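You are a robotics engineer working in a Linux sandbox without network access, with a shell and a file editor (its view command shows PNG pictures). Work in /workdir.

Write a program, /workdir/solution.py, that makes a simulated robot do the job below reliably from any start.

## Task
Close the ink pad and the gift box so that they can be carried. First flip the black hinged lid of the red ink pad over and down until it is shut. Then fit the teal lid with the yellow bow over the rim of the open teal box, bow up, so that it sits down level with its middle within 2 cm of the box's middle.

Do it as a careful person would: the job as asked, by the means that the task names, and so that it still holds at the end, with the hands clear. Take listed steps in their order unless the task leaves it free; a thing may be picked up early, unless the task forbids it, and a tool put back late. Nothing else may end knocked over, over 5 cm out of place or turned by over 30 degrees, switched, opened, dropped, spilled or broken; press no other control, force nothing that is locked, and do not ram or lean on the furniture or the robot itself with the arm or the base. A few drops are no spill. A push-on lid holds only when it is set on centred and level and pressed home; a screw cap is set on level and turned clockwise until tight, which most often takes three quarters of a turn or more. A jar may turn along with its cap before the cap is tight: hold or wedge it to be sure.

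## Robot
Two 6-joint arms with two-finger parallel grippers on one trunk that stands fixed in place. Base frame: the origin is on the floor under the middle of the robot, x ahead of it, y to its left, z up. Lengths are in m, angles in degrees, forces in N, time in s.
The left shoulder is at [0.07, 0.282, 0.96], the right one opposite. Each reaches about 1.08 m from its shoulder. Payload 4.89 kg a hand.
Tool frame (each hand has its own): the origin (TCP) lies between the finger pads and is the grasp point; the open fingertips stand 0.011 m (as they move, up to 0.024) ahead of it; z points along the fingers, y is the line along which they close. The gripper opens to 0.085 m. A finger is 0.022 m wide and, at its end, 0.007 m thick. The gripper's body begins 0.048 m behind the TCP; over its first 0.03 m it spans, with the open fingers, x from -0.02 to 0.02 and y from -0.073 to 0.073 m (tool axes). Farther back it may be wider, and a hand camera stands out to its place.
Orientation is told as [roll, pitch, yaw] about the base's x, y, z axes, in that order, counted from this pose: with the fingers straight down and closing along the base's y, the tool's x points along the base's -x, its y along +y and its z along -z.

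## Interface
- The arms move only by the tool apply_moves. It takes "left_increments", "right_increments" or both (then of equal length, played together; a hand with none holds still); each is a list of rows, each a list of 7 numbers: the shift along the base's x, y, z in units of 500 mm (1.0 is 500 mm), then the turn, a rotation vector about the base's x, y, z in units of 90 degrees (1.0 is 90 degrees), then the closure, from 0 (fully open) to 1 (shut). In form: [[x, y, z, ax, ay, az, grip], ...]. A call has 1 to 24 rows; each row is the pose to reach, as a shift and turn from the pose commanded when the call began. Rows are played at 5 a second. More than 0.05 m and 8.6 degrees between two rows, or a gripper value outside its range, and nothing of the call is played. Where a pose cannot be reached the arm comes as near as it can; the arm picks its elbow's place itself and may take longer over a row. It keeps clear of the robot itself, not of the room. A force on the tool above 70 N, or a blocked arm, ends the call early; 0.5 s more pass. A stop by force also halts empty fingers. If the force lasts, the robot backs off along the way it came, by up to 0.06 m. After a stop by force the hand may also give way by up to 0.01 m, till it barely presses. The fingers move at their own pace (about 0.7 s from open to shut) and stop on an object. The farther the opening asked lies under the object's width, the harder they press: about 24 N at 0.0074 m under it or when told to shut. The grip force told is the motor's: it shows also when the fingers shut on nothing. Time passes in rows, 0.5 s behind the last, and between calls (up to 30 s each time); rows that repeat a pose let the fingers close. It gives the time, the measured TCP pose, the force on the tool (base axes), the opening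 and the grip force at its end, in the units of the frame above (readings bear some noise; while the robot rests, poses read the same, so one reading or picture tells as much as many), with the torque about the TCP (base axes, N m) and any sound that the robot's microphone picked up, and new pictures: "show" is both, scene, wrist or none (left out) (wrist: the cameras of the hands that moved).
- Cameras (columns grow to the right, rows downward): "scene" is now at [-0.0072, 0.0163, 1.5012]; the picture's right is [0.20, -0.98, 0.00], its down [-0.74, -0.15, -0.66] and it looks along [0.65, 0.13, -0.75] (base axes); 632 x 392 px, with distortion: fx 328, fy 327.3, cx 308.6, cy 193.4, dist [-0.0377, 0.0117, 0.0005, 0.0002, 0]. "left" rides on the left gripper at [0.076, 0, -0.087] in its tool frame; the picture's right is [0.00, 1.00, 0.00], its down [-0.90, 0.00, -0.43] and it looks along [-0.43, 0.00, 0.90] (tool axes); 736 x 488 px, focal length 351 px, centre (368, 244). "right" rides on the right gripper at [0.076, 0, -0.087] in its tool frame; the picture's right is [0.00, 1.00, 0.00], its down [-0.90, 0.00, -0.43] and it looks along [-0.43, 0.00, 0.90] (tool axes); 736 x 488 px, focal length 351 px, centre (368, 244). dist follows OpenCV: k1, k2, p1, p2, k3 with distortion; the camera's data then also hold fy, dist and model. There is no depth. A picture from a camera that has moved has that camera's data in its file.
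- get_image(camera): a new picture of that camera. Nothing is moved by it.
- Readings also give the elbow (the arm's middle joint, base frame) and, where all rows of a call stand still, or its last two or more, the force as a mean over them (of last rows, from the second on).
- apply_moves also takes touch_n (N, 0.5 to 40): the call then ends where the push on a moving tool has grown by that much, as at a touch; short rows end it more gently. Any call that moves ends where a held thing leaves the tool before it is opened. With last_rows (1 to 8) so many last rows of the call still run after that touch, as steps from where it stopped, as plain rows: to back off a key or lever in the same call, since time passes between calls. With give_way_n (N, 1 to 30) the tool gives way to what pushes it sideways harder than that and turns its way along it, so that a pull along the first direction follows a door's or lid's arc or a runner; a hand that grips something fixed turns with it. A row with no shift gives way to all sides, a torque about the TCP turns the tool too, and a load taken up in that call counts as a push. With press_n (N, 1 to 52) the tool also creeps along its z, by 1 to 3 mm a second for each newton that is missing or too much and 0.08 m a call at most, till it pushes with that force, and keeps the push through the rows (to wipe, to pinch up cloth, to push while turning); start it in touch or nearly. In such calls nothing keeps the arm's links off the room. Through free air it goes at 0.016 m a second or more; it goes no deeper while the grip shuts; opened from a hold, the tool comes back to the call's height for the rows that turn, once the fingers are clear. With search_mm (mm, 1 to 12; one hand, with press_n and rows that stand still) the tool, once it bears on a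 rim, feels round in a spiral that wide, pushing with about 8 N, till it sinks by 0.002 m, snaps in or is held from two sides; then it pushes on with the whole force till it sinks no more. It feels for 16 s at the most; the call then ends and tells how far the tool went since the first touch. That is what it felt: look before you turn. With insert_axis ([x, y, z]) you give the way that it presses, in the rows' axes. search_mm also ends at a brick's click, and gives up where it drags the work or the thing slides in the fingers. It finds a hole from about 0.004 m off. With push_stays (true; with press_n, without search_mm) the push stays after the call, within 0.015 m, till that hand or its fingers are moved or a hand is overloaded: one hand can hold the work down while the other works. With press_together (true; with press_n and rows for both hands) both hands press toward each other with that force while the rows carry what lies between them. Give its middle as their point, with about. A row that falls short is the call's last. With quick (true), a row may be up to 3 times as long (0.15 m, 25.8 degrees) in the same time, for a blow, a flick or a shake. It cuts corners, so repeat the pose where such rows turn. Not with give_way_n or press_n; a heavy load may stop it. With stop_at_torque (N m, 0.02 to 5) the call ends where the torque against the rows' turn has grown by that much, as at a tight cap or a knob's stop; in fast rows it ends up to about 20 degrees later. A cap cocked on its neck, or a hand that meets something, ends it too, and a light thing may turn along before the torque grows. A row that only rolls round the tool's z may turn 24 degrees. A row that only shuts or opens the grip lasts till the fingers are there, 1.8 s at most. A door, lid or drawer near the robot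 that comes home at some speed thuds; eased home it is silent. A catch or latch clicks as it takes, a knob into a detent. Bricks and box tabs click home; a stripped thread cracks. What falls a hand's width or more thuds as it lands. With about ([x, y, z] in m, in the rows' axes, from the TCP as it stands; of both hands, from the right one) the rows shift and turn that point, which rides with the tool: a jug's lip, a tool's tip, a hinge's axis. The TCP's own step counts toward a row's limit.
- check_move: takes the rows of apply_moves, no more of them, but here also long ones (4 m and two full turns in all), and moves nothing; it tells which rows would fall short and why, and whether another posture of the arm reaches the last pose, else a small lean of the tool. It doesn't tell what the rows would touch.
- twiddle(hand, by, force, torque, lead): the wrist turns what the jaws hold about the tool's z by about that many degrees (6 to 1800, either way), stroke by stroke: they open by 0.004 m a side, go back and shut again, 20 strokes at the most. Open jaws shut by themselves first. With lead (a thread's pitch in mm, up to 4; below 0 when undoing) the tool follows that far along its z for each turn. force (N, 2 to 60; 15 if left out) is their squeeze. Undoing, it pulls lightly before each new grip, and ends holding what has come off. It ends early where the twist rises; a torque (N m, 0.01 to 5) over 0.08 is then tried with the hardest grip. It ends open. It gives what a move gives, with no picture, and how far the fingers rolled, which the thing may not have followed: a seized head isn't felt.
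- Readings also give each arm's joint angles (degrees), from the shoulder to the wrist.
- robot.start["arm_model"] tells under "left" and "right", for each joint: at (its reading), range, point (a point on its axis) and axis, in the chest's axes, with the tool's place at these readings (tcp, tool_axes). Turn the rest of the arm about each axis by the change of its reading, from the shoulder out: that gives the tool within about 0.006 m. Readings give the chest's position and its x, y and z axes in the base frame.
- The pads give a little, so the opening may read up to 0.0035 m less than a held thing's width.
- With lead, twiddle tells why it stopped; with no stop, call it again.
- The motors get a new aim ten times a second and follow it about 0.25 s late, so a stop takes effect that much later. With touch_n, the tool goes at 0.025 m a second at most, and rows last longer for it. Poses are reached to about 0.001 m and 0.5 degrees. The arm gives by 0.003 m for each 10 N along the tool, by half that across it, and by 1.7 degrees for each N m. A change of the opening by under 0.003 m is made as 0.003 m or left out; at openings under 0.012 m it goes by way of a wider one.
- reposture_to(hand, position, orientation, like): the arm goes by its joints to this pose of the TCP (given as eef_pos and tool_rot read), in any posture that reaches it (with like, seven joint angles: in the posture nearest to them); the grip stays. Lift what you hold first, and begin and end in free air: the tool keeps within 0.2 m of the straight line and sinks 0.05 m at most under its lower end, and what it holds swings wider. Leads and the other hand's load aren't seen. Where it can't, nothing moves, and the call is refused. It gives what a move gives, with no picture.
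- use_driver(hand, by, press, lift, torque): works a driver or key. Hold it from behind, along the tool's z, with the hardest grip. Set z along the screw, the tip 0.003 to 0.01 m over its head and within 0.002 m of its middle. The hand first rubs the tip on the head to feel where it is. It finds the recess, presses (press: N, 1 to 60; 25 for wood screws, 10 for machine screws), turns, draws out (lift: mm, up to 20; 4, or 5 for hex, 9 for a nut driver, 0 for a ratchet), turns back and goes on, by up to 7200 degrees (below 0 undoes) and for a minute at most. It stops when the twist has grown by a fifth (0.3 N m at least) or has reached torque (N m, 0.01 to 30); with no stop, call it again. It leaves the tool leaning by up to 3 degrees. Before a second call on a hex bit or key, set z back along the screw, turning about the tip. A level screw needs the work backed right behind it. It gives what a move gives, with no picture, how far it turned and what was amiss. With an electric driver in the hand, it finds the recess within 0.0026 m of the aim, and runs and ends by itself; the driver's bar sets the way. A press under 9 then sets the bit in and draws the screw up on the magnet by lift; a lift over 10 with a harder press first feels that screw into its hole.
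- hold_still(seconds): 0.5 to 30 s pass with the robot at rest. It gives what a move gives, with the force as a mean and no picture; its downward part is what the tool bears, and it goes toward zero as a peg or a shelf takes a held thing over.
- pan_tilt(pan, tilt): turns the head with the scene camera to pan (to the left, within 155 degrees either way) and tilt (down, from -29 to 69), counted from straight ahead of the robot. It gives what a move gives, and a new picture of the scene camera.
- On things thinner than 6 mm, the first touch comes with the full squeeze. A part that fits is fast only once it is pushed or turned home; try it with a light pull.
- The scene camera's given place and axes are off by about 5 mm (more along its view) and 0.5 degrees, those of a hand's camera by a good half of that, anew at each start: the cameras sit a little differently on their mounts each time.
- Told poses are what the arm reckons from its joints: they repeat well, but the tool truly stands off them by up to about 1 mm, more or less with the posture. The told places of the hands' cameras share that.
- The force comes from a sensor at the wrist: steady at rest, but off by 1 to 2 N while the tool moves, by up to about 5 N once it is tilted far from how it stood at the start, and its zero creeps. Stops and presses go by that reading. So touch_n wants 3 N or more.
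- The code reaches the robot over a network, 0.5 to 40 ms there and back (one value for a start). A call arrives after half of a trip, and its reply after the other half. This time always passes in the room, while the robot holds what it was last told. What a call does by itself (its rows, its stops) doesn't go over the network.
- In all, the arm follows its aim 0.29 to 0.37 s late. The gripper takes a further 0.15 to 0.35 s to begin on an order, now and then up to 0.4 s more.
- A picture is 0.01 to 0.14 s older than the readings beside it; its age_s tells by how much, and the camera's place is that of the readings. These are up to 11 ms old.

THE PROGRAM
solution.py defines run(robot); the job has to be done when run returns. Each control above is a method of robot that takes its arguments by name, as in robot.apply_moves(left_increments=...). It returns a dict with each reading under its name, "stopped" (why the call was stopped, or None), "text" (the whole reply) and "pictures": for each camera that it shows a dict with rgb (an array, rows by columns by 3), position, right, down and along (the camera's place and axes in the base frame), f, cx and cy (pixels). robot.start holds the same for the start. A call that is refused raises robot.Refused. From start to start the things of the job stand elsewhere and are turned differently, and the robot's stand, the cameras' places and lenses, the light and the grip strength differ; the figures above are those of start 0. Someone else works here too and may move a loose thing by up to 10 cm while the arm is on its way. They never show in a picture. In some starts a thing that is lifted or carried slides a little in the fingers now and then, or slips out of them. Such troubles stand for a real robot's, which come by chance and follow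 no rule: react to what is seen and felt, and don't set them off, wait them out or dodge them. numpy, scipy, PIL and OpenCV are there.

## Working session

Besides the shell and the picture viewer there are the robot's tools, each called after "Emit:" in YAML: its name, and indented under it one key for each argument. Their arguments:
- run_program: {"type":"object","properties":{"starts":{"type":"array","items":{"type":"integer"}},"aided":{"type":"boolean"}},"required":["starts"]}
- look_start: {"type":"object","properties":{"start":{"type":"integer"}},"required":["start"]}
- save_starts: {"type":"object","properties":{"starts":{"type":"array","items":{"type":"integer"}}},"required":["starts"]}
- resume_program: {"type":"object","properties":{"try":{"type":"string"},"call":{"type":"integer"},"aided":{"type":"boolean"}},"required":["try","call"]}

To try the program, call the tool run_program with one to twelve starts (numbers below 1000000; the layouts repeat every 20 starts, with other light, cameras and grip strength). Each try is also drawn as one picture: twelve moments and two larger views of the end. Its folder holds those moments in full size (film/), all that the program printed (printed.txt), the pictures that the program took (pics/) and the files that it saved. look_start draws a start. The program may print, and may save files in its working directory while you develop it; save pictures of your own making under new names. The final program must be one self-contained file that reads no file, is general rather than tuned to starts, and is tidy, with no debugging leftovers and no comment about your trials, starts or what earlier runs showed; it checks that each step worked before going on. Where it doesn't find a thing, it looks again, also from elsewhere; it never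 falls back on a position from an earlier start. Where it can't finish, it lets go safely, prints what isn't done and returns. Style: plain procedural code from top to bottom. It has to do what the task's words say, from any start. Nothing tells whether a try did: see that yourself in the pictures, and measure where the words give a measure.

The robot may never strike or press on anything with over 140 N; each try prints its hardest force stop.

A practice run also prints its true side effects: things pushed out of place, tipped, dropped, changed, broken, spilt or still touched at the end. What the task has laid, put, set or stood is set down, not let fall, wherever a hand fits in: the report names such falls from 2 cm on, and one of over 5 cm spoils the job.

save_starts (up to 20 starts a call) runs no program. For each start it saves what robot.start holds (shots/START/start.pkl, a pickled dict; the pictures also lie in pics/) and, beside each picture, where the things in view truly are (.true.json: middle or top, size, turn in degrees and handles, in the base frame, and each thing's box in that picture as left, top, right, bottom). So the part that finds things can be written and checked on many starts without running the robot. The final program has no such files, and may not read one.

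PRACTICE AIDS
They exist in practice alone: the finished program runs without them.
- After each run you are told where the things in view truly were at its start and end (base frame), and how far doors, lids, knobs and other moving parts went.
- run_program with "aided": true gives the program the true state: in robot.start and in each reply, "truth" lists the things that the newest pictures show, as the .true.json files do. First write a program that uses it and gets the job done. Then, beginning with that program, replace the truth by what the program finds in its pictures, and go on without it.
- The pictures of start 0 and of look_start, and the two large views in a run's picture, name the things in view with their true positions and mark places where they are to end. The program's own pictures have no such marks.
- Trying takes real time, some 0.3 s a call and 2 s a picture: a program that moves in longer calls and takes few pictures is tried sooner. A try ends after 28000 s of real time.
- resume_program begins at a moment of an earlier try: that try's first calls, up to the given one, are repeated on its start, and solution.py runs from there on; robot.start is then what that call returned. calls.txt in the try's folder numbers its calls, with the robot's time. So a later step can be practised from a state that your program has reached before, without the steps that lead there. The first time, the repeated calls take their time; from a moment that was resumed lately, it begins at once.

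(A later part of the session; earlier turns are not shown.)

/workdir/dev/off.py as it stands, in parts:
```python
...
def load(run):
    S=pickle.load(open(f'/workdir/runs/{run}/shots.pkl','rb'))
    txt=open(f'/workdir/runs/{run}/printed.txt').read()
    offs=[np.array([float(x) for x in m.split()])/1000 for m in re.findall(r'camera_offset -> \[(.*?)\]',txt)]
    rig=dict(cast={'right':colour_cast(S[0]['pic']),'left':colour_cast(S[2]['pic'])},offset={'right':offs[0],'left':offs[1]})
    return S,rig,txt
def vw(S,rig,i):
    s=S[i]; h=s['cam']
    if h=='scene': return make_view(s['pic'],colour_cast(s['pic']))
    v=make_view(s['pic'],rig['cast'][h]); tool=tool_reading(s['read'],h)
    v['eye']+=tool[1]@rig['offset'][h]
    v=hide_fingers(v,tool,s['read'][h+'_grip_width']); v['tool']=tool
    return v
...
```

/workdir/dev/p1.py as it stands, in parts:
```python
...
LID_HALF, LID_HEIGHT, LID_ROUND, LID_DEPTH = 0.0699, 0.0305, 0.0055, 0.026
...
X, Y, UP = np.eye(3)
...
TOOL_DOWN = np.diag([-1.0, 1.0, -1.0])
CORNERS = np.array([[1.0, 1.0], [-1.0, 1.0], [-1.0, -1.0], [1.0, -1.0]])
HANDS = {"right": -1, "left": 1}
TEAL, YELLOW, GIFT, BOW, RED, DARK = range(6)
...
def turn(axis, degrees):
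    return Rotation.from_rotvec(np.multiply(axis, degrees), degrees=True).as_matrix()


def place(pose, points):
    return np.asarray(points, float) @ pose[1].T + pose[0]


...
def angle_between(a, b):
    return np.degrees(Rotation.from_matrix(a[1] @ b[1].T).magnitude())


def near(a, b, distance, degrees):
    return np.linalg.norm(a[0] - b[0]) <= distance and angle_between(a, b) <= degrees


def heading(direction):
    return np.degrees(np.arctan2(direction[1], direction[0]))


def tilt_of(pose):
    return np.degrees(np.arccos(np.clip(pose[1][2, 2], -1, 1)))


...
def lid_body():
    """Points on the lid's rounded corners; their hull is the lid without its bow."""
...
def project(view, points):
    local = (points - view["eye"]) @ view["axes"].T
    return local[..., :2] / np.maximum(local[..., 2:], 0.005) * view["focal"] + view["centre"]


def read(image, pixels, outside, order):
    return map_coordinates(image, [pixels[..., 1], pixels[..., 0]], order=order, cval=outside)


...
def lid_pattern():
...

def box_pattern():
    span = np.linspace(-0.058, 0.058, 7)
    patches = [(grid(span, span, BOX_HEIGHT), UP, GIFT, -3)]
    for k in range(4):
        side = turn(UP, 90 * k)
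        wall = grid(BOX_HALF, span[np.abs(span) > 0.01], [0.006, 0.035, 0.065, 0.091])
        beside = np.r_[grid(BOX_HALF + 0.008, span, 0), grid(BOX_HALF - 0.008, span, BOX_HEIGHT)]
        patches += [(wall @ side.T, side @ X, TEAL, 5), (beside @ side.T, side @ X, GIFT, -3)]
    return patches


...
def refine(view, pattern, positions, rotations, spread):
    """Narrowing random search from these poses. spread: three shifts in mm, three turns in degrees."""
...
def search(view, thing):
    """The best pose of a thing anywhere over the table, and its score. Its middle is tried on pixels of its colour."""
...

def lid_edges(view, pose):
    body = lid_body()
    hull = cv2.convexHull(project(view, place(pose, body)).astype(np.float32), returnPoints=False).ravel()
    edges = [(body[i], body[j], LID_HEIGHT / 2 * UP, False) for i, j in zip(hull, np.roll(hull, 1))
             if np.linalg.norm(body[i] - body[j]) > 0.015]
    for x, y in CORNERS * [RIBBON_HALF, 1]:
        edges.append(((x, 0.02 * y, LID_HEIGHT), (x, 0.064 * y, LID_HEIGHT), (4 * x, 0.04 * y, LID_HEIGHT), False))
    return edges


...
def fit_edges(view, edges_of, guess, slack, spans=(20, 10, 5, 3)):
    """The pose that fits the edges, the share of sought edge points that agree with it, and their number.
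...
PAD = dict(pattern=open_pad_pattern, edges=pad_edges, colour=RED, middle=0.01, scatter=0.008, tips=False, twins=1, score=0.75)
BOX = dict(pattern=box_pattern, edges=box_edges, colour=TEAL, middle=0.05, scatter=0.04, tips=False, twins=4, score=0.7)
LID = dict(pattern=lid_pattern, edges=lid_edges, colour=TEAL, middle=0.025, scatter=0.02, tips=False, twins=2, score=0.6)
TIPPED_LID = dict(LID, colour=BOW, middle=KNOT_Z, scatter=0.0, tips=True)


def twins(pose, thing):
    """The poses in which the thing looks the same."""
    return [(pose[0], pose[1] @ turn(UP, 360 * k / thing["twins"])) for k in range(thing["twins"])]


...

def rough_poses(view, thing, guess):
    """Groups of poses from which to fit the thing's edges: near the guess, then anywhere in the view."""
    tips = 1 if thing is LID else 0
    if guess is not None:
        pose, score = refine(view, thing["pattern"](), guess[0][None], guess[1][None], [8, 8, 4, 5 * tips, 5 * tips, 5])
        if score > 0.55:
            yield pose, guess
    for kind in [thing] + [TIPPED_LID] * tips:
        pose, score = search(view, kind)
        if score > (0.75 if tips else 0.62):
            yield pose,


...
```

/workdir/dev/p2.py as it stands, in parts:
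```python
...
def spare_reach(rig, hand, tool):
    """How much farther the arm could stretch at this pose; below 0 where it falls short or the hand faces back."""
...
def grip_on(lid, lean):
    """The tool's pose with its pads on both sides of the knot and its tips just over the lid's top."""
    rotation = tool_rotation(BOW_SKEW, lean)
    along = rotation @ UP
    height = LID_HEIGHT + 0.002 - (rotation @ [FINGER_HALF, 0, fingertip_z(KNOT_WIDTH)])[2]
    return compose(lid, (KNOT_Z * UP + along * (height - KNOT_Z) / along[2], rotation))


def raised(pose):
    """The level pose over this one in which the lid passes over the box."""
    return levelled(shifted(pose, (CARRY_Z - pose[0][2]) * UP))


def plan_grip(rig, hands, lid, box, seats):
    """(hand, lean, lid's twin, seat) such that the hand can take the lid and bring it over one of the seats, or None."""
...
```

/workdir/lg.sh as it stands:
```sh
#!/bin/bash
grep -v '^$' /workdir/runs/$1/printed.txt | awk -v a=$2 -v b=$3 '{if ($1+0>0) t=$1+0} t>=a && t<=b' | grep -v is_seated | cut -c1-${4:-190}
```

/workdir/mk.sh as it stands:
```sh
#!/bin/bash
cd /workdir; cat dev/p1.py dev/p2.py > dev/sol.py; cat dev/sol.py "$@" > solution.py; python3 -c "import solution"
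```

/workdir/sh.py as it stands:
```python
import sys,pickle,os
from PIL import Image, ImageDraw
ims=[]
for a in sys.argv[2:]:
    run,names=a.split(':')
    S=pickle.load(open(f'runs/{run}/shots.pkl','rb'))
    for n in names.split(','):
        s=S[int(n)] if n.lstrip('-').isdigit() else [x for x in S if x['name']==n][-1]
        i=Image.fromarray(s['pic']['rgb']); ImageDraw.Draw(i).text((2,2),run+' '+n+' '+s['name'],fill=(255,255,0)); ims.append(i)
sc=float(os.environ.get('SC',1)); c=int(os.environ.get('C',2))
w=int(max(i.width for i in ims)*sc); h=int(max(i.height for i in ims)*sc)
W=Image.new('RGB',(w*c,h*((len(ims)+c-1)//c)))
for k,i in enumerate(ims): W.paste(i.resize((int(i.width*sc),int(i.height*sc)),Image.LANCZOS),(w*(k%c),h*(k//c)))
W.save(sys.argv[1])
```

Emit:
run_program:
  starts: [100,101,102,105,107,108,109,110,111,114,118,119]
  aided: true

```text
start 100: the program ran to its end; ended at 91 s after 52 calls; force stops 0; side effects: none; picture: runs/015_start100/film.png
truly, at the start (base frame, m): ink pad lid middle [0.848, 0.19, 0.803], turned to 100.3 degrees (shut 0.0, open 180.0); box lid middle [0.746, -0.231, 0.786], turned 16.0 degrees; gift box middle [0.714, 0.018, 0.808], turned -162.0 degrees; ink pad middle [0.802, 0.19, 0.766], turned -90.0 degrees; craft glue bottle middle [0.928, 0.285, 0.772], turned -20.0 degrees; craft glue nozzle middle [0.943, 0.328, 0.772], turned -20.0 degrees; quilled triangle middle [0.971, 0.493, 0.762], turned -90.0 degrees; gift envelope middle [1.0, 0.35, 0.76], turned -91.0 degrees; orange envelope end middle [1.001, 0.424, 0.76], turned to 0.1 degrees (shut 0.0, open 70.0); orange envelope end middle [0.999, 0.276, 0.761], turned to -0.6 degrees (shut 0.0, open 70.0)
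truly, at the end (base frame, m): ink pad lid middle [0.8, 0.19, 0.773], turned to -0.0 degrees (shut 0.0, open 180.0); box lid middle [0.713, 0.017, 0.857], turned 19.0 degrees; gift box middle [0.713, 0.018, 0.808], turned -162.0 degrees
truly, parts that move: ink pad lid turns from 0 (shut) to 180 (open) degrees: 100.3 at the start, -0 to 100.3 on the way, -0 at the end; orange envelope end turns from 0 (shut) to 70 (open) degrees: 0.1 at the start, 0.1 to 0.1 on the way, 0.1 at the end; orange envelope end turns from 0 (shut) to 70 (open) degrees: -0.6 at the start, -0.6 to -0.6 on the way, -0.6 at the end; orange envelope flap turns from 0 (shut) to 178 (open) degrees: -0 at the start, -0 to -0 on the way, -0 at the end; orange envelope end turns from 0 (shut) to 70 (open) degrees: -0.6 at the start, -0.6 to -0.6 on the way, -0.6 at the end; green envelope end turns from 0 (shut) to 70 (open) degrees: 0.1 at the start, 0.1 to 0.1 on the way, 0.1 at the end; green envelope end turns from 0 (shut) to 70 (open) degrees: 0.1 at the start, 0.1 to 0.1 on the way, 0.1 at the end; green envelope end turns from 0 (shut) to 70 (open) degrees: -0.6 at the start, -0.6 to -0.6 on the way, -0.6 at the end

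start 101: the program ran to its end; ended at 92 s after 52 calls; force stops 0; side effects: none; picture: runs/015_start101/film.png
truly, at the start (base frame, m): ink pad lid middle [0.848, 0.14, 0.803], turned to 100.3 degrees (shut 0.0, open 180.0); box lid middle [0.731, -0.306, 0.786], turned -79.0 degrees; gift box middle [0.736, -0.099, 0.808], turned -10.0 degrees; ink pad middle [0.802, 0.14, 0.766], turned -90.0 degrees
truly, at the end (base frame, m): ink pad lid middle [0.8, 0.14, 0.773], turned to -0.0 degrees (shut 0.0, open 180.0); box lid middle [0.735, -0.098, 0.857], turned -10.0 degrees; gift box middle [0.737, -0.098, 0.808], turned -10.0 degrees
truly, parts that move: ink pad lid turns from 0 (shut) to 180 (open) degrees: 100.3 at the start, -0 to 100.3 on the way, -0 at the end; orange envelope end turns from 0 (shut) to 70 (open) degrees: -0.6 at the start, -0.6 to -0.6 on the way, -0.6 at the end; orange envelope end turns from 0 (shut) to 70 (open) degrees: 0.1 at the start, 0.1 to 0.1 on the way, 0.1 at the end; orange envelope end turns from 0 (shut) to 70 (open) degrees: -0.6 at the start, -0.6 to -0.6 on the way, -0.6 at the end; orange envelope flap turns from 0 (shut) to 178 (open) degrees: -0 at the start, -0 to -0 on the way, -0 at the end; green envelope end turns from 0 (shut) to 70 (open) degrees: 0.1 at the start, 0.1 to 0.1 on the way, 0.1 at the end; green envelope end turns from 0 (shut) to 70 (open) degrees: 0.1 at the start, 0.1 to 0.1 on the way, 0.1 at the end; green envelope end turns from 0 (shut) to 70 (open) degrees: -0.6 at the start, -0.6 to -0.6 on the way, -0.6 at the end

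start 102: the program ran to its end; ended at 95 s after 52 calls; force stops 0; side effects: none; picture: runs/015_start102/film.png
truly, at the start (base frame, m): ink pad lid middle [0.898, 0.19, 0.803], turned to 100.3 degrees (shut 0.0, open 180.0); box lid middle [0.807, -0.192, 0.786], turned 56.0 degrees; gift box middle [0.797, 0.038, 0.808], turned -92.0 degrees; ink pad middle [0.852, 0.19, 0.766], turned -90.0 degrees
truly, at the end (base frame, m): ink pad lid middle [0.85, 0.19, 0.773], turned to -0.0 degrees (shut 0.0, open 180.0); box lid middle [0.796, 0.039, 0.857], turned -2.0 degrees; gift box middle [0.797, 0.038, 0.808], turned -92.0 degrees
truly, parts that move: ink pad lid turns from 0 (shut) to 180 (open) degrees: 100.3 at the start, -0 to 100.3 on the way, -0 at the end; orange envelope end turns from 0 (shut) to 70 (open) degrees: -0.6 at the start, -0.6 to -0.6 on the way, -0.6 at the end; orange envelope end turns from 0 (shut) to 70 (open) degrees: 0.1 at the start, 0.1 to 0.1 on the way, 0.1 at the end; orange envelope end turns from 0 (shut) to 70 (open) degrees: -0.6 at the start, -0.6 to -0.6 on the way, -0.6 at the end; orange envelope flap turns from 0 (shut) to 178 (open) degrees: -0 at the start, -0 to -0 on the way, -0 at the end; green envelope end turns from 0 (shut) to 70 (open) degrees: 0.1 at the start, 0.1 to 0.1 on the way, 0.1 at the end; green envelope end turns from 0 (shut) to 70 (open) degrees: 0.1 at the start, 0.1 to 0.1 on the way, 0.1 at the end; green envelope end turns from 0 (shut) to 70 (open) degrees: -0.6 at the start, -0.6 to -0.6 on the way, -0.6 at the end

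start 105: the program ran to its end; ended at 96 s after 52 calls; force stops 0; side effects: none; picture: runs/015_start105/film.png
truly, at the start (base frame, m): ink pad lid middle [0.848, 0.19, 0.803], turned to 100.3 degrees (shut 0.0, open 180.0); box lid middle [0.769, -0.242, 0.786], turned -23.0 degrees; gift box middle [0.987, 0.15, 0.808], turned 82.0 degrees; green envelope end middle [0.946, -0.229, 0.76], turned to 0.1 degrees (shut 0.0, open 70.0); gift envelope middle [1.02, -0.225, 0.76], turned 3.0 degrees; ink pad middle [0.802, 0.19, 0.766], turned -90.0 degrees
truly, at the end (base frame, m): ink pad lid middle [0.8, 0.19, 0.773], turned to -0.0 degrees (shut 0.0, open 180.0); box lid middle [1.033, 0.126, 0.857], turned -6.0 degrees; gift box middle [1.033, 0.127, 0.808], turned 83.0 degrees
truly, parts that move: ink pad lid turns from 0 (shut) to 180 (open) degrees: 100.3 at the start, -0 to 100.3 on the way, -0 at the end; green envelope end turns from 0 (shut) to 70 (open) degrees: 0.1 at the start, 0.1 to 0.1 on the way, 0.1 at the end; orange envelope end turns from 0 (shut) to 70 (open) degrees: -0.6 at the start, -0.6 to -0.6 on the way, -0.6 at the end; orange envelope end turns from 0 (shut) to 70 (open) degrees: 0.1 at the start, 0.1 to 0.1 on the way, 0.1 at the end; orange envelope flap turns from 0 (shut) to 178 (open) degrees: -0 at the start, -0 to -0 on the way, -0 at the end; orange envelope end turns from 0 (shut) to 70 (open) degrees: -0.6 at the start, -0.6 to -0.6 on the way, -0.6 at the end; green envelope end turns from 0 (shut) to 70 (open) degrees: 0.1 at the start, 0.1 to 0.1 on the way, 0.1 at the end; green envelope end turns from 0 (shut) to 70 (open) degrees: -0.6 at the start, -0.6 to -0.6 on the way,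 -0.6 at the end

start 107: the program ran to its end; ended at 94 s after 52 calls; force stops 0; side effects: none; picture: runs/015_start107/film.png
truly, at the start (base frame, m): ink pad lid middle [0.898, 0.24, 0.803], turned to 100.3 degrees (shut 0.0, open 180.0); box lid middle [0.789, -0.217, 0.786], turned 158.0 degrees; gift box middle [0.847, 0.009, 0.808], turned 140.0 degrees; ink pad middle [0.852, 0.24, 0.766], turned -90.0 degrees; craft glue bottle middle [0.978, 0.335, 0.772], turned -20.0 degrees; craft glue nozzle middle [0.994, 0.378, 0.772], turned -20.0 degrees; quilled triangle middle [1.021, 0.543, 0.762], turned -90.0 degrees; gift envelope middle [1.05, 0.4, 0.76], turned -91.0 degrees
truly, at the end (base frame, m): ink pad lid middle [0.85, 0.24, 0.773], turned to -0.0 degrees (shut 0.0, open 180.0); box lid middle [0.846, 0.008, 0.857], turned -130.0 degrees; gift box middle [0.847, 0.008, 0.808], turned 140.0 degrees
truly, parts that move: ink pad lid turns from 0 (shut) to 180 (open) degrees: 100.3 at the start, -0 to 100.3 on the way, -0 at the end; orange envelope end turns from 0 (shut) to 70 (open) degrees: -0.6 at the start, -0.6 to -0.6 on the way, -0.6 at the end; orange envelope end turns from 0 (shut) to 70 (open) degrees: 0.1 at the start, 0.1 to 0.1 on the way, 0.1 at the end; orange envelope end turns from 0 (shut) to 70 (open) degrees: -0.6 at the start, -0.6 to -0.6 on the way, -0.6 at the end; orange envelope flap turns from 0 (shut) to 178 (open) degrees: -0 at the start, -0 to -0 on the way, -0 at the end; green envelope end turns from 0 (shut) to 70 (open) degrees: 0.1 at the start, 0.1 to 0.1 on the way, 0.1 at the end; green envelope end turns from 0 (shut) to 70 (open) degrees: -0.6 at the start, -0.6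 to -0.6 on the way, -0.6 at the end

start 108: the program ran to its end; ended at 99 s after 57 calls; force stops 0; side effects: none; picture: runs/015_start108/film.png
truly, at the start (base frame, m): ink pad lid middle [0.898, 0.19, 0.803], turned to 100.3 degrees (shut 0.0, open 180.0); box lid middle [0.755, -0.166, 0.786], turned -95.0 degrees; gift box middle [0.788, 0.03, 0.808], turned 172.0 degrees; ink pad middle [0.852, 0.19, 0.766], turned -90.0 degrees; craft glue bottle middle [0.978, 0.285, 0.772], turned -20.0 degrees; craft glue nozzle middle [0.993, 0.328, 0.772], turned -20.0 degrees
truly, at the end (base frame, m): ink pad lid middle [0.85, 0.19, 0.773], turned to -0.0 degrees (shut 0.0, open 180.0); box lid middle [0.787, 0.029, 0.857], turned 172.0 degrees; gift box middle [0.787, 0.029, 0.808], turned 172.0 degrees
truly, parts that move: ink pad lid turns from 0 (shut) to 180 (open) degrees: 100.3 at the start, -0 to 100.3 on the way, -0 at the end; orange envelope end turns from 0 (shut) to 70 (open) degrees: -0.6 at the start, -0.6 to -0.6 on the way, -0.6 at the end; orange envelope end turns from 0 (shut) to 70 (open) degrees: 0.1 at the start, 0.1 to 0.1 on the way, 0.1 at the end; orange envelope flap turns from 0 (shut) to 178 (open) degrees: -0 at the start, -0 to -0 on the way, -0 at the end; green envelope end turns from 0 (shut) to 70 (open) degrees: 0.1 at the start, 0.1 to 0.1 on the way, 0.1 at the end; orange envelope end turns from 0 (shut) to 70 (open) degrees: -0.6 at the start, -0.6 to -0.6 on the way, -0.6 at the end; green envelope end turns from 0 (shut) to 70 (open) degrees: 0.1 at the start, 0.1 to 0.1 on the way, 0.1 at the end; green envelope end turns from 0 (shut) to 70 (open) degrees: -0.6 at the start,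 -0.6 to -0.6 on the way, -0.6 at the end

start 109: the program ran to its end; ended at 102 s after 58 calls; force stops 0; side effects: none; picture: runs/015_start109/film.png
truly, at the start (base frame, m): ink pad lid middle [0.848, 0.24, 0.803], turned to 100.3 degrees (shut 0.0, open 180.0); box lid middle [0.697, -0.231, 0.786], turned 97.0 degrees; gift box middle [0.792, 0.051, 0.808], turned 56.0 degrees; ink pad middle [0.802, 0.24, 0.766], turned -90.0 degrees
truly, at the end (base frame, m): ink pad lid middle [0.8, 0.24, 0.773], turned to -0.0 degrees (shut 0.0, open 180.0); box lid middle [0.793, 0.05, 0.857], turned -124.0 degrees; gift box middle [0.792, 0.051, 0.808], turned 56.0 degrees
truly, parts that move: ink pad lid turns from 0 (shut) to 180 (open) degrees: 100.3 at the start, -0 to 100.3 on the way, -0 at the end; orange envelope end turns from 0 (shut) to 70 (open) degrees: -0.6 at the start, -0.6 to -0.6 on the way, -0.6 at the end; orange envelope end turns from 0 (shut) to 70 (open) degrees: 0.1 at the start, 0.1 to 0.1 on the way, 0.1 at the end; orange envelope flap turns from 0 (shut) to 178 (open) degrees: -0 at the start, -0 to -0 on the way, -0 at the end; orange envelope end turns from 0 (shut) to 70 (open) degrees: -0.6 at the start, -0.6 to -0.6 on the way, -0.6 at the end; green envelope end turns from 0 (shut) to 70 (open) degrees: 0.1 at the start, 0.1 to 0.1 on the way, 0.1 at the end; green envelope end turns from 0 (shut) to 70 (open) degrees: -0.6 at the start, -0.6 to -0.6 on the way, -0.6 at the end

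start 110: the program ran to its end; ended at 94 s after 52 calls; force stops 0; side effects: none; picture: runs/015_start110/film.png
truly, at the start (base frame, m): ink pad lid middle [0.898, 0.24, 0.803], turned to 100.3 degrees (shut 0.0, open 180.0); box lid middle [0.848, -0.148, 0.786], turned 133.0 degrees; gift box middle [0.896, 0.07, 0.808], turned 120.0 degrees; ink pad middle [0.852, 0.24, 0.766], turned -90.0 degrees; craft glue bottle middle [0.978, 0.335, 0.772], turned -20.0 degrees; craft glue nozzle middle [0.994, 0.378, 0.772], turned -20.0 degrees
truly, at the end (base frame, m): ink pad lid middle [0.85, 0.24, 0.773], turned to -0.0 degrees (shut 0.0, open 180.0); box lid middle [0.895, 0.069, 0.857], turned -150.0 degrees; gift box middle [0.896, 0.069, 0.808], turned 120.0 degrees
truly, parts that move: ink pad lid turns from 0 (shut) to 180 (open) degrees: 100.3 at the start, -0 to 100.3 on the way, -0 at the end; orange envelope end turns from 0 (shut) to 70 (open) degrees: -0.6 at the start, -0.6 to -0.6 on the way, -0.6 at the end; orange envelope end turns from 0 (shut) to 70 (open) degrees: 0.1 at the start, 0.1 to 0.1 on the way, 0.1 at the end; orange envelope end turns from 0 (shut) to 70 (open) degrees: -0.6 at the start, -0.6 to -0.6 on the way, -0.6 at the end; orange envelope flap turns from 0 (shut) to 178 (open) degrees: -0 at the start, -0 to -0 on the way, -0 at the end; green envelope end turns from 0 (shut) to 70 (open) degrees: 0.1 at the start, 0.1 to 0.1 on the way, 0.1 at the end; green envelope end turns from 0 (shut) to 70 (open) degrees: -0.6 at the start, -0.6 to -0.6 on the way, -0.6 at the end

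start 111: the program ran to its end; ended at 101 s after 57 calls; force stops 0; side effects: none; picture: runs/015_start111/film.png
truly, at the start (base frame, m): ink pad lid middle [0.898, 0.19, 0.803], turned to 100.3 degrees (shut 0.0, open 180.0); box lid middle [0.84, -0.253, 0.786], turned -136.0 degrees; gift box middle [0.838, 0.015, 0.808], turned 50.0 degrees; ink pad middle [0.852, 0.19, 0.766], turned -90.0 degrees
truly, at the end (base frame, m): ink pad lid middle [0.85, 0.19, 0.773], turned to -0.0 degrees (shut 0.0, open 180.0); box lid middle [0.837, 0.014, 0.857], turned -130.0 degrees; gift box middle [0.838, 0.015, 0.808], turned 50.0 degrees
truly, parts that move: ink pad lid turns from 0 (shut) to 180 (open) degrees: 100.3 at the start, -0 to 100.3 on the way, -0 at the end; orange envelope end turns from 0 (shut) to 70 (open) degrees: -0.6 at the start, -0.6 to -0.6 on the way, -0.6 at the end; orange envelope end turns from 0 (shut) to 70 (open) degrees: 0.1 at the start, 0.1 to 0.1 on the way, 0.1 at the end; orange envelope end turns from 0 (shut) to 70 (open) degrees: -0.6 at the start, -0.6 to -0.6 on the way, -0.6 at the end; orange envelope flap turns from 0 (shut) to 178 (open) degrees: -0 at the start, -0 to -0 on the way, -0 at the end; green envelope end turns from 0 (shut) to 70 (open) degrees: 0.1 at the start, 0.1 to 0.1 on the way, 0.1 at the end; green envelope end turns from 0 (shut) to 70 (open) degrees: -0.6 at the start, -0.6 to -0.6 on the way, -0.6 at the end

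start 114: the program ran to its end; ended at 96 s after 57 calls; force stops 0; side effects: none; picture: runs/015_start114/film.png
truly, at the start (base frame, m): ink pad lid middle [0.848, 0.14, 0.803], turned to 100.3 degrees (shut 0.0, open 180.0); box lid middle [0.788, -0.325, 0.786], turned -72.0 degrees; gift box middle [0.694, -0.072, 0.808], turned -15.0 degrees; ink pad middle [0.802, 0.14, 0.766], turned -90.0 degrees
truly, at the end (base frame, m): ink pad lid middle [0.8, 0.14, 0.773], turned to -0.0 degrees (shut 0.0, open 180.0); box lid middle [0.694, -0.072, 0.857], turned -15.0 degrees; gift box middle [0.695, -0.072, 0.808], turned -15.0 degrees
truly, parts that move: ink pad lid turns from 0 (shut) to 180 (open) degrees: 100.3 at the start, -0 to 100.3 on the way, -0 at the end; orange envelope end turns from 0 (shut) to 70 (open) degrees: -0.6 at the start, -0.6 to -0.6 on the way, -0.6 at the end; orange envelope end turns from 0 (shut) to 70 (open) degrees: 0.1 at the start, 0.1 to 0.1 on the way, 0.1 at the end; green envelope end turns from 0 (shut) to 70 (open) degrees: 0.1 at the start, 0.1 to 0.1 on the way, 0.1 at the end; green envelope end turns from 0 (shut) to 70 (open) degrees: 0.1 at the start, 0.1 to 0.1 on the way, 0.1 at the end; green envelope end turns from 0 (shut) to 70 (open) degrees: -0.6 at the start, -0.6 to -0.6 on the way, -0.6 at the end; orange envelope flap turns from 0 (shut) to 178 (open) degrees: -0 at the start, -0 to -0 on the way, -0 at the end; orange envelope end turns from 0 (shut) to 70 (open) degrees: -0.6 at the start, -0.6 to -0.6 on the way, -0.6 at the end

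start 118: the program ran to its end; ended at 95 s after 57 calls; force stops 0; side effects: none; picture: runs/015_start118/film.png
truly, at the start (base frame, m): ink pad lid middle [0.848, 0.24, 0.803], turned to 100.3 degrees (shut 0.0, open 180.0); box lid middle [0.78, -0.224, 0.786], turned 41.0 degrees; gift box middle [0.729, -0.015, 0.808], turned 9.0 degrees; ink pad middle [0.802, 0.24, 0.766], turned -90.0 degrees; craft glue bottle middle [0.928, 0.335, 0.772], turned -20.0 degrees; craft glue nozzle middle [0.944, 0.378, 0.772], turned -20.0 degrees; orange envelope end middle [0.999, 0.326, 0.761], turned to -0.6 degrees (shut 0.0, open 70.0); gift envelope middle [1.0, 0.4, 0.76], turned -91.0 degrees; orange envelope end middle [1.001, 0.474, 0.76], turned to 0.1 degrees (shut 0.0, open 70.0)
truly, at the end (base frame, m): ink pad lid middle [0.8, 0.24, 0.773], turned to -0.0 degrees (shut 0.0, open 180.0); box lid middle [0.728, -0.015, 0.857], turned 9.0 degrees; gift box middle [0.729, -0.015, 0.808], turned 9.0 degrees
truly, parts that move: ink pad lid turns from 0 (shut) to 180 (open) degrees: 100.3 at the start, -0 to 100.3 on the way, -0 at the end; orange envelope end turns from 0 (shut) to 70 (open) degrees: -0.6 at the start, -0.6 to -0.6 on the way, -0.6 at the end; orange envelope end turns from 0 (shut) to 70 (open) degrees: 0.1 at the start, 0.1 to 0.1 on the way, 0.1 at the end; orange envelope end turns from 0 (shut) to 70 (open) degrees: -0.6 at the start, -0.6 to -0.6 on the way, -0.6 at the end; orange envelope flap turns from 0 (shut) to 178 (open) degrees: -0 at the start, -0 to -0 on the way, -0 at the end; green envelope end turns from 0 (shut) to 70 (open) degrees: 0.1 at the start, 0.1 to 0.1 on the way, 0.1 at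 the end; green envelope end turns from 0 (shut) to 70 (open) degrees: 0.1 at the start, 0.1 to 0.1 on the way, 0.1 at the end; green envelope end turns from 0 (shut) to 70 (open) degrees: -0.6 at the start, -0.6 to -0.6 on the way, -0.6 at the end

start 119: the program ran to its end; ended at 90 s after 52 calls; force stops 0; side effects: none; picture: runs/015_start119/film.png
truly, at the start (base frame, m): ink pad lid middle [0.848, 0.19, 0.803], turned to 100.3 degrees (shut 0.0, open 180.0); box lid middle [0.685, -0.149, 0.786], turned 89.0 degrees; gift box middle [0.874, -0.055, 0.808], turned 17.0 degrees; ink pad middle [0.802, 0.19, 0.766], turned -90.0 degrees; craft glue bottle middle [0.928, 0.285, 0.772], turned -20.0 degrees
truly, at the end (base frame, m): ink pad lid middle [0.8, 0.19, 0.773], turned to -0.0 degrees (shut 0.0, open 180.0); box lid middle [0.874, -0.055, 0.857], turned 16.0 degrees; gift box middle [0.874, -0.055, 0.808], turned 17.0 degrees
truly, parts that move: ink pad lid turns from 0 (shut) to 180 (open) degrees: 100.3 at the start, -0 to 100.3 on the way, -0 at the end; orange envelope end turns from 0 (shut) to 70 (open) degrees: -0.6 at the start, -0.6 to -0.6 on the way, -0.6 at the end; orange envelope end turns from 0 (shut) to 70 (open) degrees: 0.1 at the start, 0.1 to 0.1 on the way, 0.1 at the end; orange envelope flap turns from 0 (shut) to 178 (open) degrees: -0 at the start, -0 to -0 on the way, -0 at the end; orange envelope end turns from 0 (shut) to 70 (open) degrees: -0.6 at the start, -0.6 to -0.6 on the way, -0.6 at the end; green envelope end turns from 0 (shut) to 70 (open) degrees: 0.1 at the start, 0.1 to 0.1 on the way, 0.1 at the end; green envelope end turns from 0 (shut) to 70 (open) degrees: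 -0.6 at the start, -0.6 to -0.6 on the way, -0.6 at the end; green envelope end turns from 0 (shut) to 70 (open) degrees: 0.1 at the start, 0.1 to 0.1 on the way, 0.1 at the end
```

```bash
cd /workdir; python3 ev.py 015
```

```text
015_start100 Done: th 79.6:touch
015_start101 Done: th 80.9:touch
015_start102 Done: th 
015_start105 Done: th 23.9:gift box->([1.033, 0.129, 0.808], 83.0, 0) 84.0:touch
015_start107 Done: th 81.6:touch
015_start108 Done: th 60.1:box lid->([0.757, -0.222, 0.786], -93.0, 0) 87.4:touch
015_start109 Done: th 61.8:box lid->([0.749, -0.212, 0.786], 91.0, 0) 90.5:touch
015_start110 Done: th 
015_start111 Done: th 60.5:box lid->([0.854, -0.197, 0.786], -138.0, 0) 78.2:slide[ 0. -0. -2.  1.  2. -1.]
015_start114 Done: th 58.8:box lid->([0.813, -0.271, 0.786], -72.0, 0)
015_start118 Done: th 58.0:box lid->([0.818, -0.187, 0.786], 41.0, 0) 84.2:touch
015_start119 Done: th 78.7:touch
```

```bash
cd /workdir; ./lg.sh 015_start105 16 58 150; SC=0.6 C=3 python3 sh.py /tmp/a.png "015_start105:5,6,7"; python3 - <<'E'
import pickle
S=pickle.load(open('/workdir/runs/015_start105/shots.pkl','rb'))
for i in (5,6,7): r=S[i]['read']; print(r['left_eef_pos'],r['left_tool_rot'],r['left_force'])
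E
```

```text
 16.5 pic 4 scene 
 16.5 search PAD -> (<799.7 197.2 760.0|0.0 0.0 -0.7>,0.988) 
 16.5 search BOX -> (<988.8 164.0 760.0|0.0 0.0 -91.8>,0.829) 
 16.5 plan_flap -> (left,(0,0,0)) 
 22.4 pic 5 left  TRUE ink pad ([0.802, 0.19, 0.766], -90.0, 0)
 22.4 measure PAD -> <799.9 189.1 759.7|-0.0 -0.0 0.3> ((1,54),(1,55))
 23.9 pic 6 left  TRUE gift box ([1.033, 0.129, 0.808], 83.0, 0)
 23.9 measure PAD -> <799.9 189.2 756.6|-0.0 0.0 0.1> ((1,73),(1,73))
 27.0 pic 7 left 
 27.0 measure PAD -> <799.4 189.5 757.6|-0.0 -0.0 0.1> ((0.968,63),(0.968,63))
   SOUND thud
 33.9 STOP stopped in row 5 (left hand): the force on the tool changed by as much as was asked; the commanded pose now li [([0.7899, 0.1896, 0.7993], 
 36.0 pic 8 left  TRUE ink pad lid ([0.8, 0.19, 0.773], -0.0, None)
 36.0 flip_flap -> True 
 43.9 pic 9 scene 
 43.9 search LID -> (<769.5 -235.4 760.0|0.0 0.0 -22.4>,0.906) 
 45.2 pic 10 scene 
 45.2 search BOX -> (<1038.5 140.1 760.0|0.0 0.0 -4.3>,0.889) 
 45.2 plan_grip -> (left,40,<769.5 -235.4 760.0|0.0 0.0 -22.4>,<1038.5 140.1 760.0|0.0 0.0 -4.3>) 
 50.8 pic 11 left 
 50.8 measure BOX -> <1034.1 128.3 759.7|0.0 -0.0 -6.6> ((0.667,63),(0.986,71))
 52.6 pic 12 left 
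 52.6 measure BOX -> <1033.3 128.5 759.2|-0.0 -0.1 -6.7> ((0.972,109),(0.972,109))
 52.6 survey_box -> <1033.3 128.5 759.2|-0.0 -0.1 -6.7> 
 57.4 pic 13 left 
 57.4 measure LID -> <770.7 -242.9 758.0|-1.3 -0.4 -23.5> ((0.909,99),(0.899,99))
 57.4 plan_grip -> (left,40,<770.7 -242.9 758.0|0.0 0.0 -23.5>,<1033.3 128.5 759.2|-0.0 -0.1 -6.7>) 
[0.8401, 0.1965, 0.9516] [-0.2, -0.1, -0.4] [0.1, -0.4, 0.3]
[0.8801, 0.1892, 0.9015] [-0.2, -0.1, 0.0] [0.1, 0.2, -0.4]
[0.8799, 0.1893, 0.8464] [-0.2, -0.1, 0.1] [-0.1, 0.1, 0.2]
```

View /tmp/a.png

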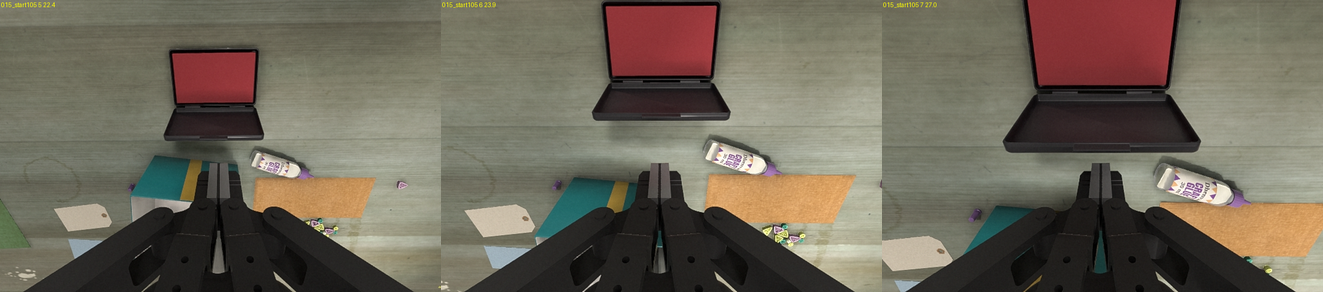

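```bash
cd /workdir; cat > dev/mc.py <<'E'
import sys,json,glob; sys.path.insert(0,'/workdir/dev')
from off import *
def layout(s):
    T={}
    for f in glob.glob(f'/workdir/shots/{s}/pics/*.true.json'):
        j=json.load(open(f)); j=j if isinstance(j,list) else [v for v in j.values() if isinstance(v,list) and v and isinstance(v[0],dict)][0]
        for t in j: T[t['name']]=t
    st=pickle.load(open(f'/workdir/shots/{s}/start.pkl','rb'))
    rig={"shoulder": {hand: np.add(st["chest position"], st["arm_model"][hand]["point"][0]) for hand in HANDS}}
    g=lambda n:(np.r_[T[n]['centre'][:2],0.76],turn(UP,T[n]['yaw']))
    return rig,g('box lid'),g('gift box'),T
if __name__=='__main__':
    rig,lid,box,T=layout(5); print(rig)
    for x in (0.99,1.03,1.06,1.09):
        for y in (0.08,0.15):
            b=(np.array([x,y,0.76]),box[1])
            print(x,y,[(l,round(1000*max(spare_reach(rig,'left',grip_on(raised(t),l)) for t in twins(b,BOX)))) for l in range(30,61,5)])
    print([(l,round(place(grip_on(lid,l),[0.08,0,-0.092])[2]-0.76,3)) for l in range(30,61,5)])
    rs=np.random.default_rng(0)
    for s in range(20):
        try: rig,lid,box,T=layout(s)
        except KeyError: rig,lid,box,T=layout(s+20)
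        o=[]
        for who in (0,1):
            c=[0,0,0]
            for k in range(14):
                d=turn(UP,k*360/14)@X*0.1; P2=[lid,box]; P2[who]=(P2[who][0]+d,turn(UP,rs.uniform(-7,7))@P2[who][1]); l,b=P2
                if cv2.rotatedRectangleIntersection((tuple(l[0][:2]*1000),(145,145),heading(l[1]@X)),(tuple(b[0][:2]*1000),(135,135),heading(b[1]@X)))[0]: continue
                c[0 if plan_grip(rig,HANDS,l,b,twins(b,BOX)) else 1 if plan_grip(rig,HANDS,l,b,[]) else 2]+=1
            o.append(c)
        if any(c[1] or c[2] for c in o): print(s,'direct/relay/none',o)
E
time python3 dev/mc.py
```

```text
{'shoulder': {'right': array([ 0.0599, -0.4201,  0.9599]), 'left': array([0.0599, 0.4199, 0.9599])}}
0.99 0.08 [(30, 32), (35, 48), (40, 63), (45, 76), (50, 87), (55, 95), (60, 100)]
0.99 0.15 [(30, 56), (35, 73), (40, 89), (45, 102), (50, 113), (55, 122), (60, 128)]
1.03 0.08 [(30, -5), (35, 11), (40, 26), (45, 39), (50, 50), (55, 58), (60, 63)]
1.03 0.15 [(30, 18), (35, 35), (40, 51), (45, 64), (50, 75), (55, 84), (60, 90)]
1.06 0.08 [(30, -33), (35, -16), (40, -1), (45, 11), (50, 22), (55, 30), (60, 36)]
1.06 0.15 [(30, -10), (35, 7), (40, 22), (45, 36), (50, 47), (55, 55), (60, 61)]
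1.09 0.08 [(30, -61), (35, -44), (40, -29), (45, -17), (50, -6), (55, 2), (60, 8)]
1.09 0.15 [(30, -39), (35, -22), (40, -6), (45, 7), (50, 18), (55, 26), (60, 32)]
[(30, np.float64(0.098)), (35, np.float64(0.088)), (40, np.float64(0.077)), (45, np.float64(0.065)), (50, np.float64(0.054)), (55, np.float64(0.042)), (60, np.float64(0.031))]
5 direct/relay/none [[10, 4, 0], [12, 2, 0]]
real	0m8.935s
user	0m8.946s
sys	0m0.100s
```

```bash
cd /workdir; cp dev/p1.py dev/p1_v2.py; cp dev/p2.py dev/p2_v2.py; python3 - <<'E'
p=open('dev/p1.py').read()
p=p.replace('''def box_pattern():''','''def upturned_lid_pattern():
    return [(points, normal, TEAL if colour == YELLOW else colour, weight) for points, normal, colour, weight in lid_pattern()]


def box_pattern():''')
p=p.replace('''def lid_edges(view, pose):
    body = lid_body()
    hull = cv2.convexHull(project(view, place(pose, body)).astype(np.float32), returnPoints=False).ravel()
    edges = [(body[i], body[j], LID_HEIGHT / 2 * UP, False) for i, j in zip(hull, np.roll(hull, 1))
             if np.linalg.norm(body[i] - body[j]) > 0.015]
''','''def outline(view, pose, body):
    hull = cv2.convexHull(project(view, place(pose, body)).astype(np.float32), returnPoints=False).ravel()
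    return [(body[i], body[j], LID_HEIGHT / 2 * UP, False) for i, j in zip(hull, np.roll(hull, 1))
            if np.linalg.norm(body[i] - body[j]) > 0.015]


def upturned_lid_edges(view, pose):
    return outline(view, pose, place(OVERTURNED, lid_body()))


def lid_edges(view, pose):
    edges = outline(view, pose, lid_body())
''')
p=p.replace("CORNERS = np.array","OVERTURNED = LID_HEIGHT * UP, np.diag([-1.0, 1.0, -1.0])\nCORNERS = np.array",1)
p=p.replace('''scatter=0.0, tips=True)
''','''scatter=0.0, tips=True)
UPTURNED_LID = dict(LID, pattern=upturned_lid_pattern, edges=upturned_lid_edges, tips=True, twins=4)
''')
a=p.index('def rough_poses')
p=p[:a]+'''def rough_poses(view, thing, guess, tilt_slack):
    """Groups of poses from which to fit the thing's edges: near the guess, then anywhere in the view."""
    if guess is not None:
        pose, score = refine(view, thing["pattern"](), guess[0][None], guess[1][None], [8, 8, 4, tilt_slack, tilt_slack, 5])
        if score > 0.55:
            yield pose, guess
    for kind in [LID, TIPPED_LID] if thing is LID else [thing]:
        pose, score = search(view, kind)
        if score > (0.62 if thing is BOX else 0.75) and tilt_of(pose) < 65:
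            yield pose,


def measure(view, thing, guess=None):
    """The thing's pose from a hand camera's view, or None if it isn't seen."""
    tilt_slack = 0.2 if thing is BOX or thing is PAD else 4
    for starts in rough_poses(view, thing, guess, tilt_slack):
        fits = [fit_edges(view, thing["edges"], start, [8, 8, 6, tilt_slack, tilt_slack, 4]) for start in starts]
        pose, share, sought = max(fits, key=lambda fit: fit[1])
        expected = guess is not None and near(pose, guess, 0.003, 2)
        if share > (0.4 if expected else 0.55) and sought > 25:
            return min(twins(pose, thing), key=lambda twin: angle_between(twin, guess or pose))
    return None
'''
open('dev/p1.py','w').write(p)
E
./mk.sh; cat > dev/t4.py <<'E'
import sys,time; sys.path.insert(0,'/workdir/dev')
from off import *
for run in ['014_start34','014_start36','014_start38','014_start31']:
    S,rig,_=load(run)
    ii=range(len(S)-8,len(S)) if run!='014_start31' else (11,12,13,17)
    for i in ii:
        tr=[t for s in S[:i+1] for t in s['truth'] if t['name']=='box lid'][-1]
        v=vw(S,rig,i); p,sc=search(v,UPTURNED_LID)
        if p is None: print(i,None); continue
        q,sh,n=fit_edges(v,upturned_lid_edges,p,[8,8,6,4,4,4])
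        print(run,i,'%.2f'%sc,'%.2f'%sh,n,np.round((place(q,0.0045*UP)-tr['centre'])*1000),'%.0f'%tilt_of(q),tr['tilt'])
E
python3 dev/t4.py
```

```text
014_start34 21 0.93 0.64 47 [-1. -0. -3.] 34 160
014_start34 22 1.00 1.00 64 [ 2. -2. -7.] 19 160
014_start34 23 0.98 0.60 50 [  6. -27. -20.] 52 160
014_start34 24 0.97 0.45 42 [  1. -21. -14.] 48 160
014_start34 25 0.73 0.63 19 [-40. 245.   7.] 82 160
014_start34 26 0.81 0.40 53 [-33. 304.  -3.] 79 160
014_start34 27 0.99 0.54 50 [  9. -36. -37.] 51 160
014_start34 28 0.90 0.56 41 [  8. -34. -30.] 62 160
014_start36 19 0.99 0.92 61 [-2. -1. -3.] 11 180
014_start36 20 1.00 0.98 57 [  8.   2. -15.] 4 180
014_start36 21 1.00 0.91 57 [  6. -12. -17.] 3 180
014_start36 22 1.00 0.97 70 [  2.  -9. -12.] 2 180
014_start36 23 0.93 0.48 42 [ 91. 289. -16.] 83 180
014_start36 24 0.82 0.67 42 [  0. 261.   3.] 68 180
014_start36 25 1.00 0.87 54 [  5. -10. -19.] 4 180
014_start36 26 1.00 0.96 68 [  1. -13. -15.] 2 180
014_start38 17 0.98 0.60 48 [  5.  -2. -43.] 13 180
014_start38 18 1.00 0.85 59 [  5.   1. -11.] 12 180
014_start38 19 1.00 0.92 60 [  4. -14. -12.] 4 180
014_start38 20 1.00 0.85 75 [-2. -8. -3.] 5 180
014_start38 21 0.69 0.57 30 [-45. 298.  28.] 77 180
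014_start38 22 0.72 0.00 48 [-48. 291.  -4.] 73 180
014_start38 23 1.00 0.90 60 [  5. -13. -10.] 4 180
014_start38 24 0.98 0.92 66 [-0. -6. -1.] 4 180
014_start31 11 0.66 0.52 46 [-76. 182. 101.] 68 0
014_start31 12 0.81 0.48 50 [-36. 169.  14.] 60 0
014_start31 13 0.90 0.58 79 [-10. -12. -11.] 21 0
014_start31 17 0.78 0.31 59 [ 29.  42. -44.] 27 45
```

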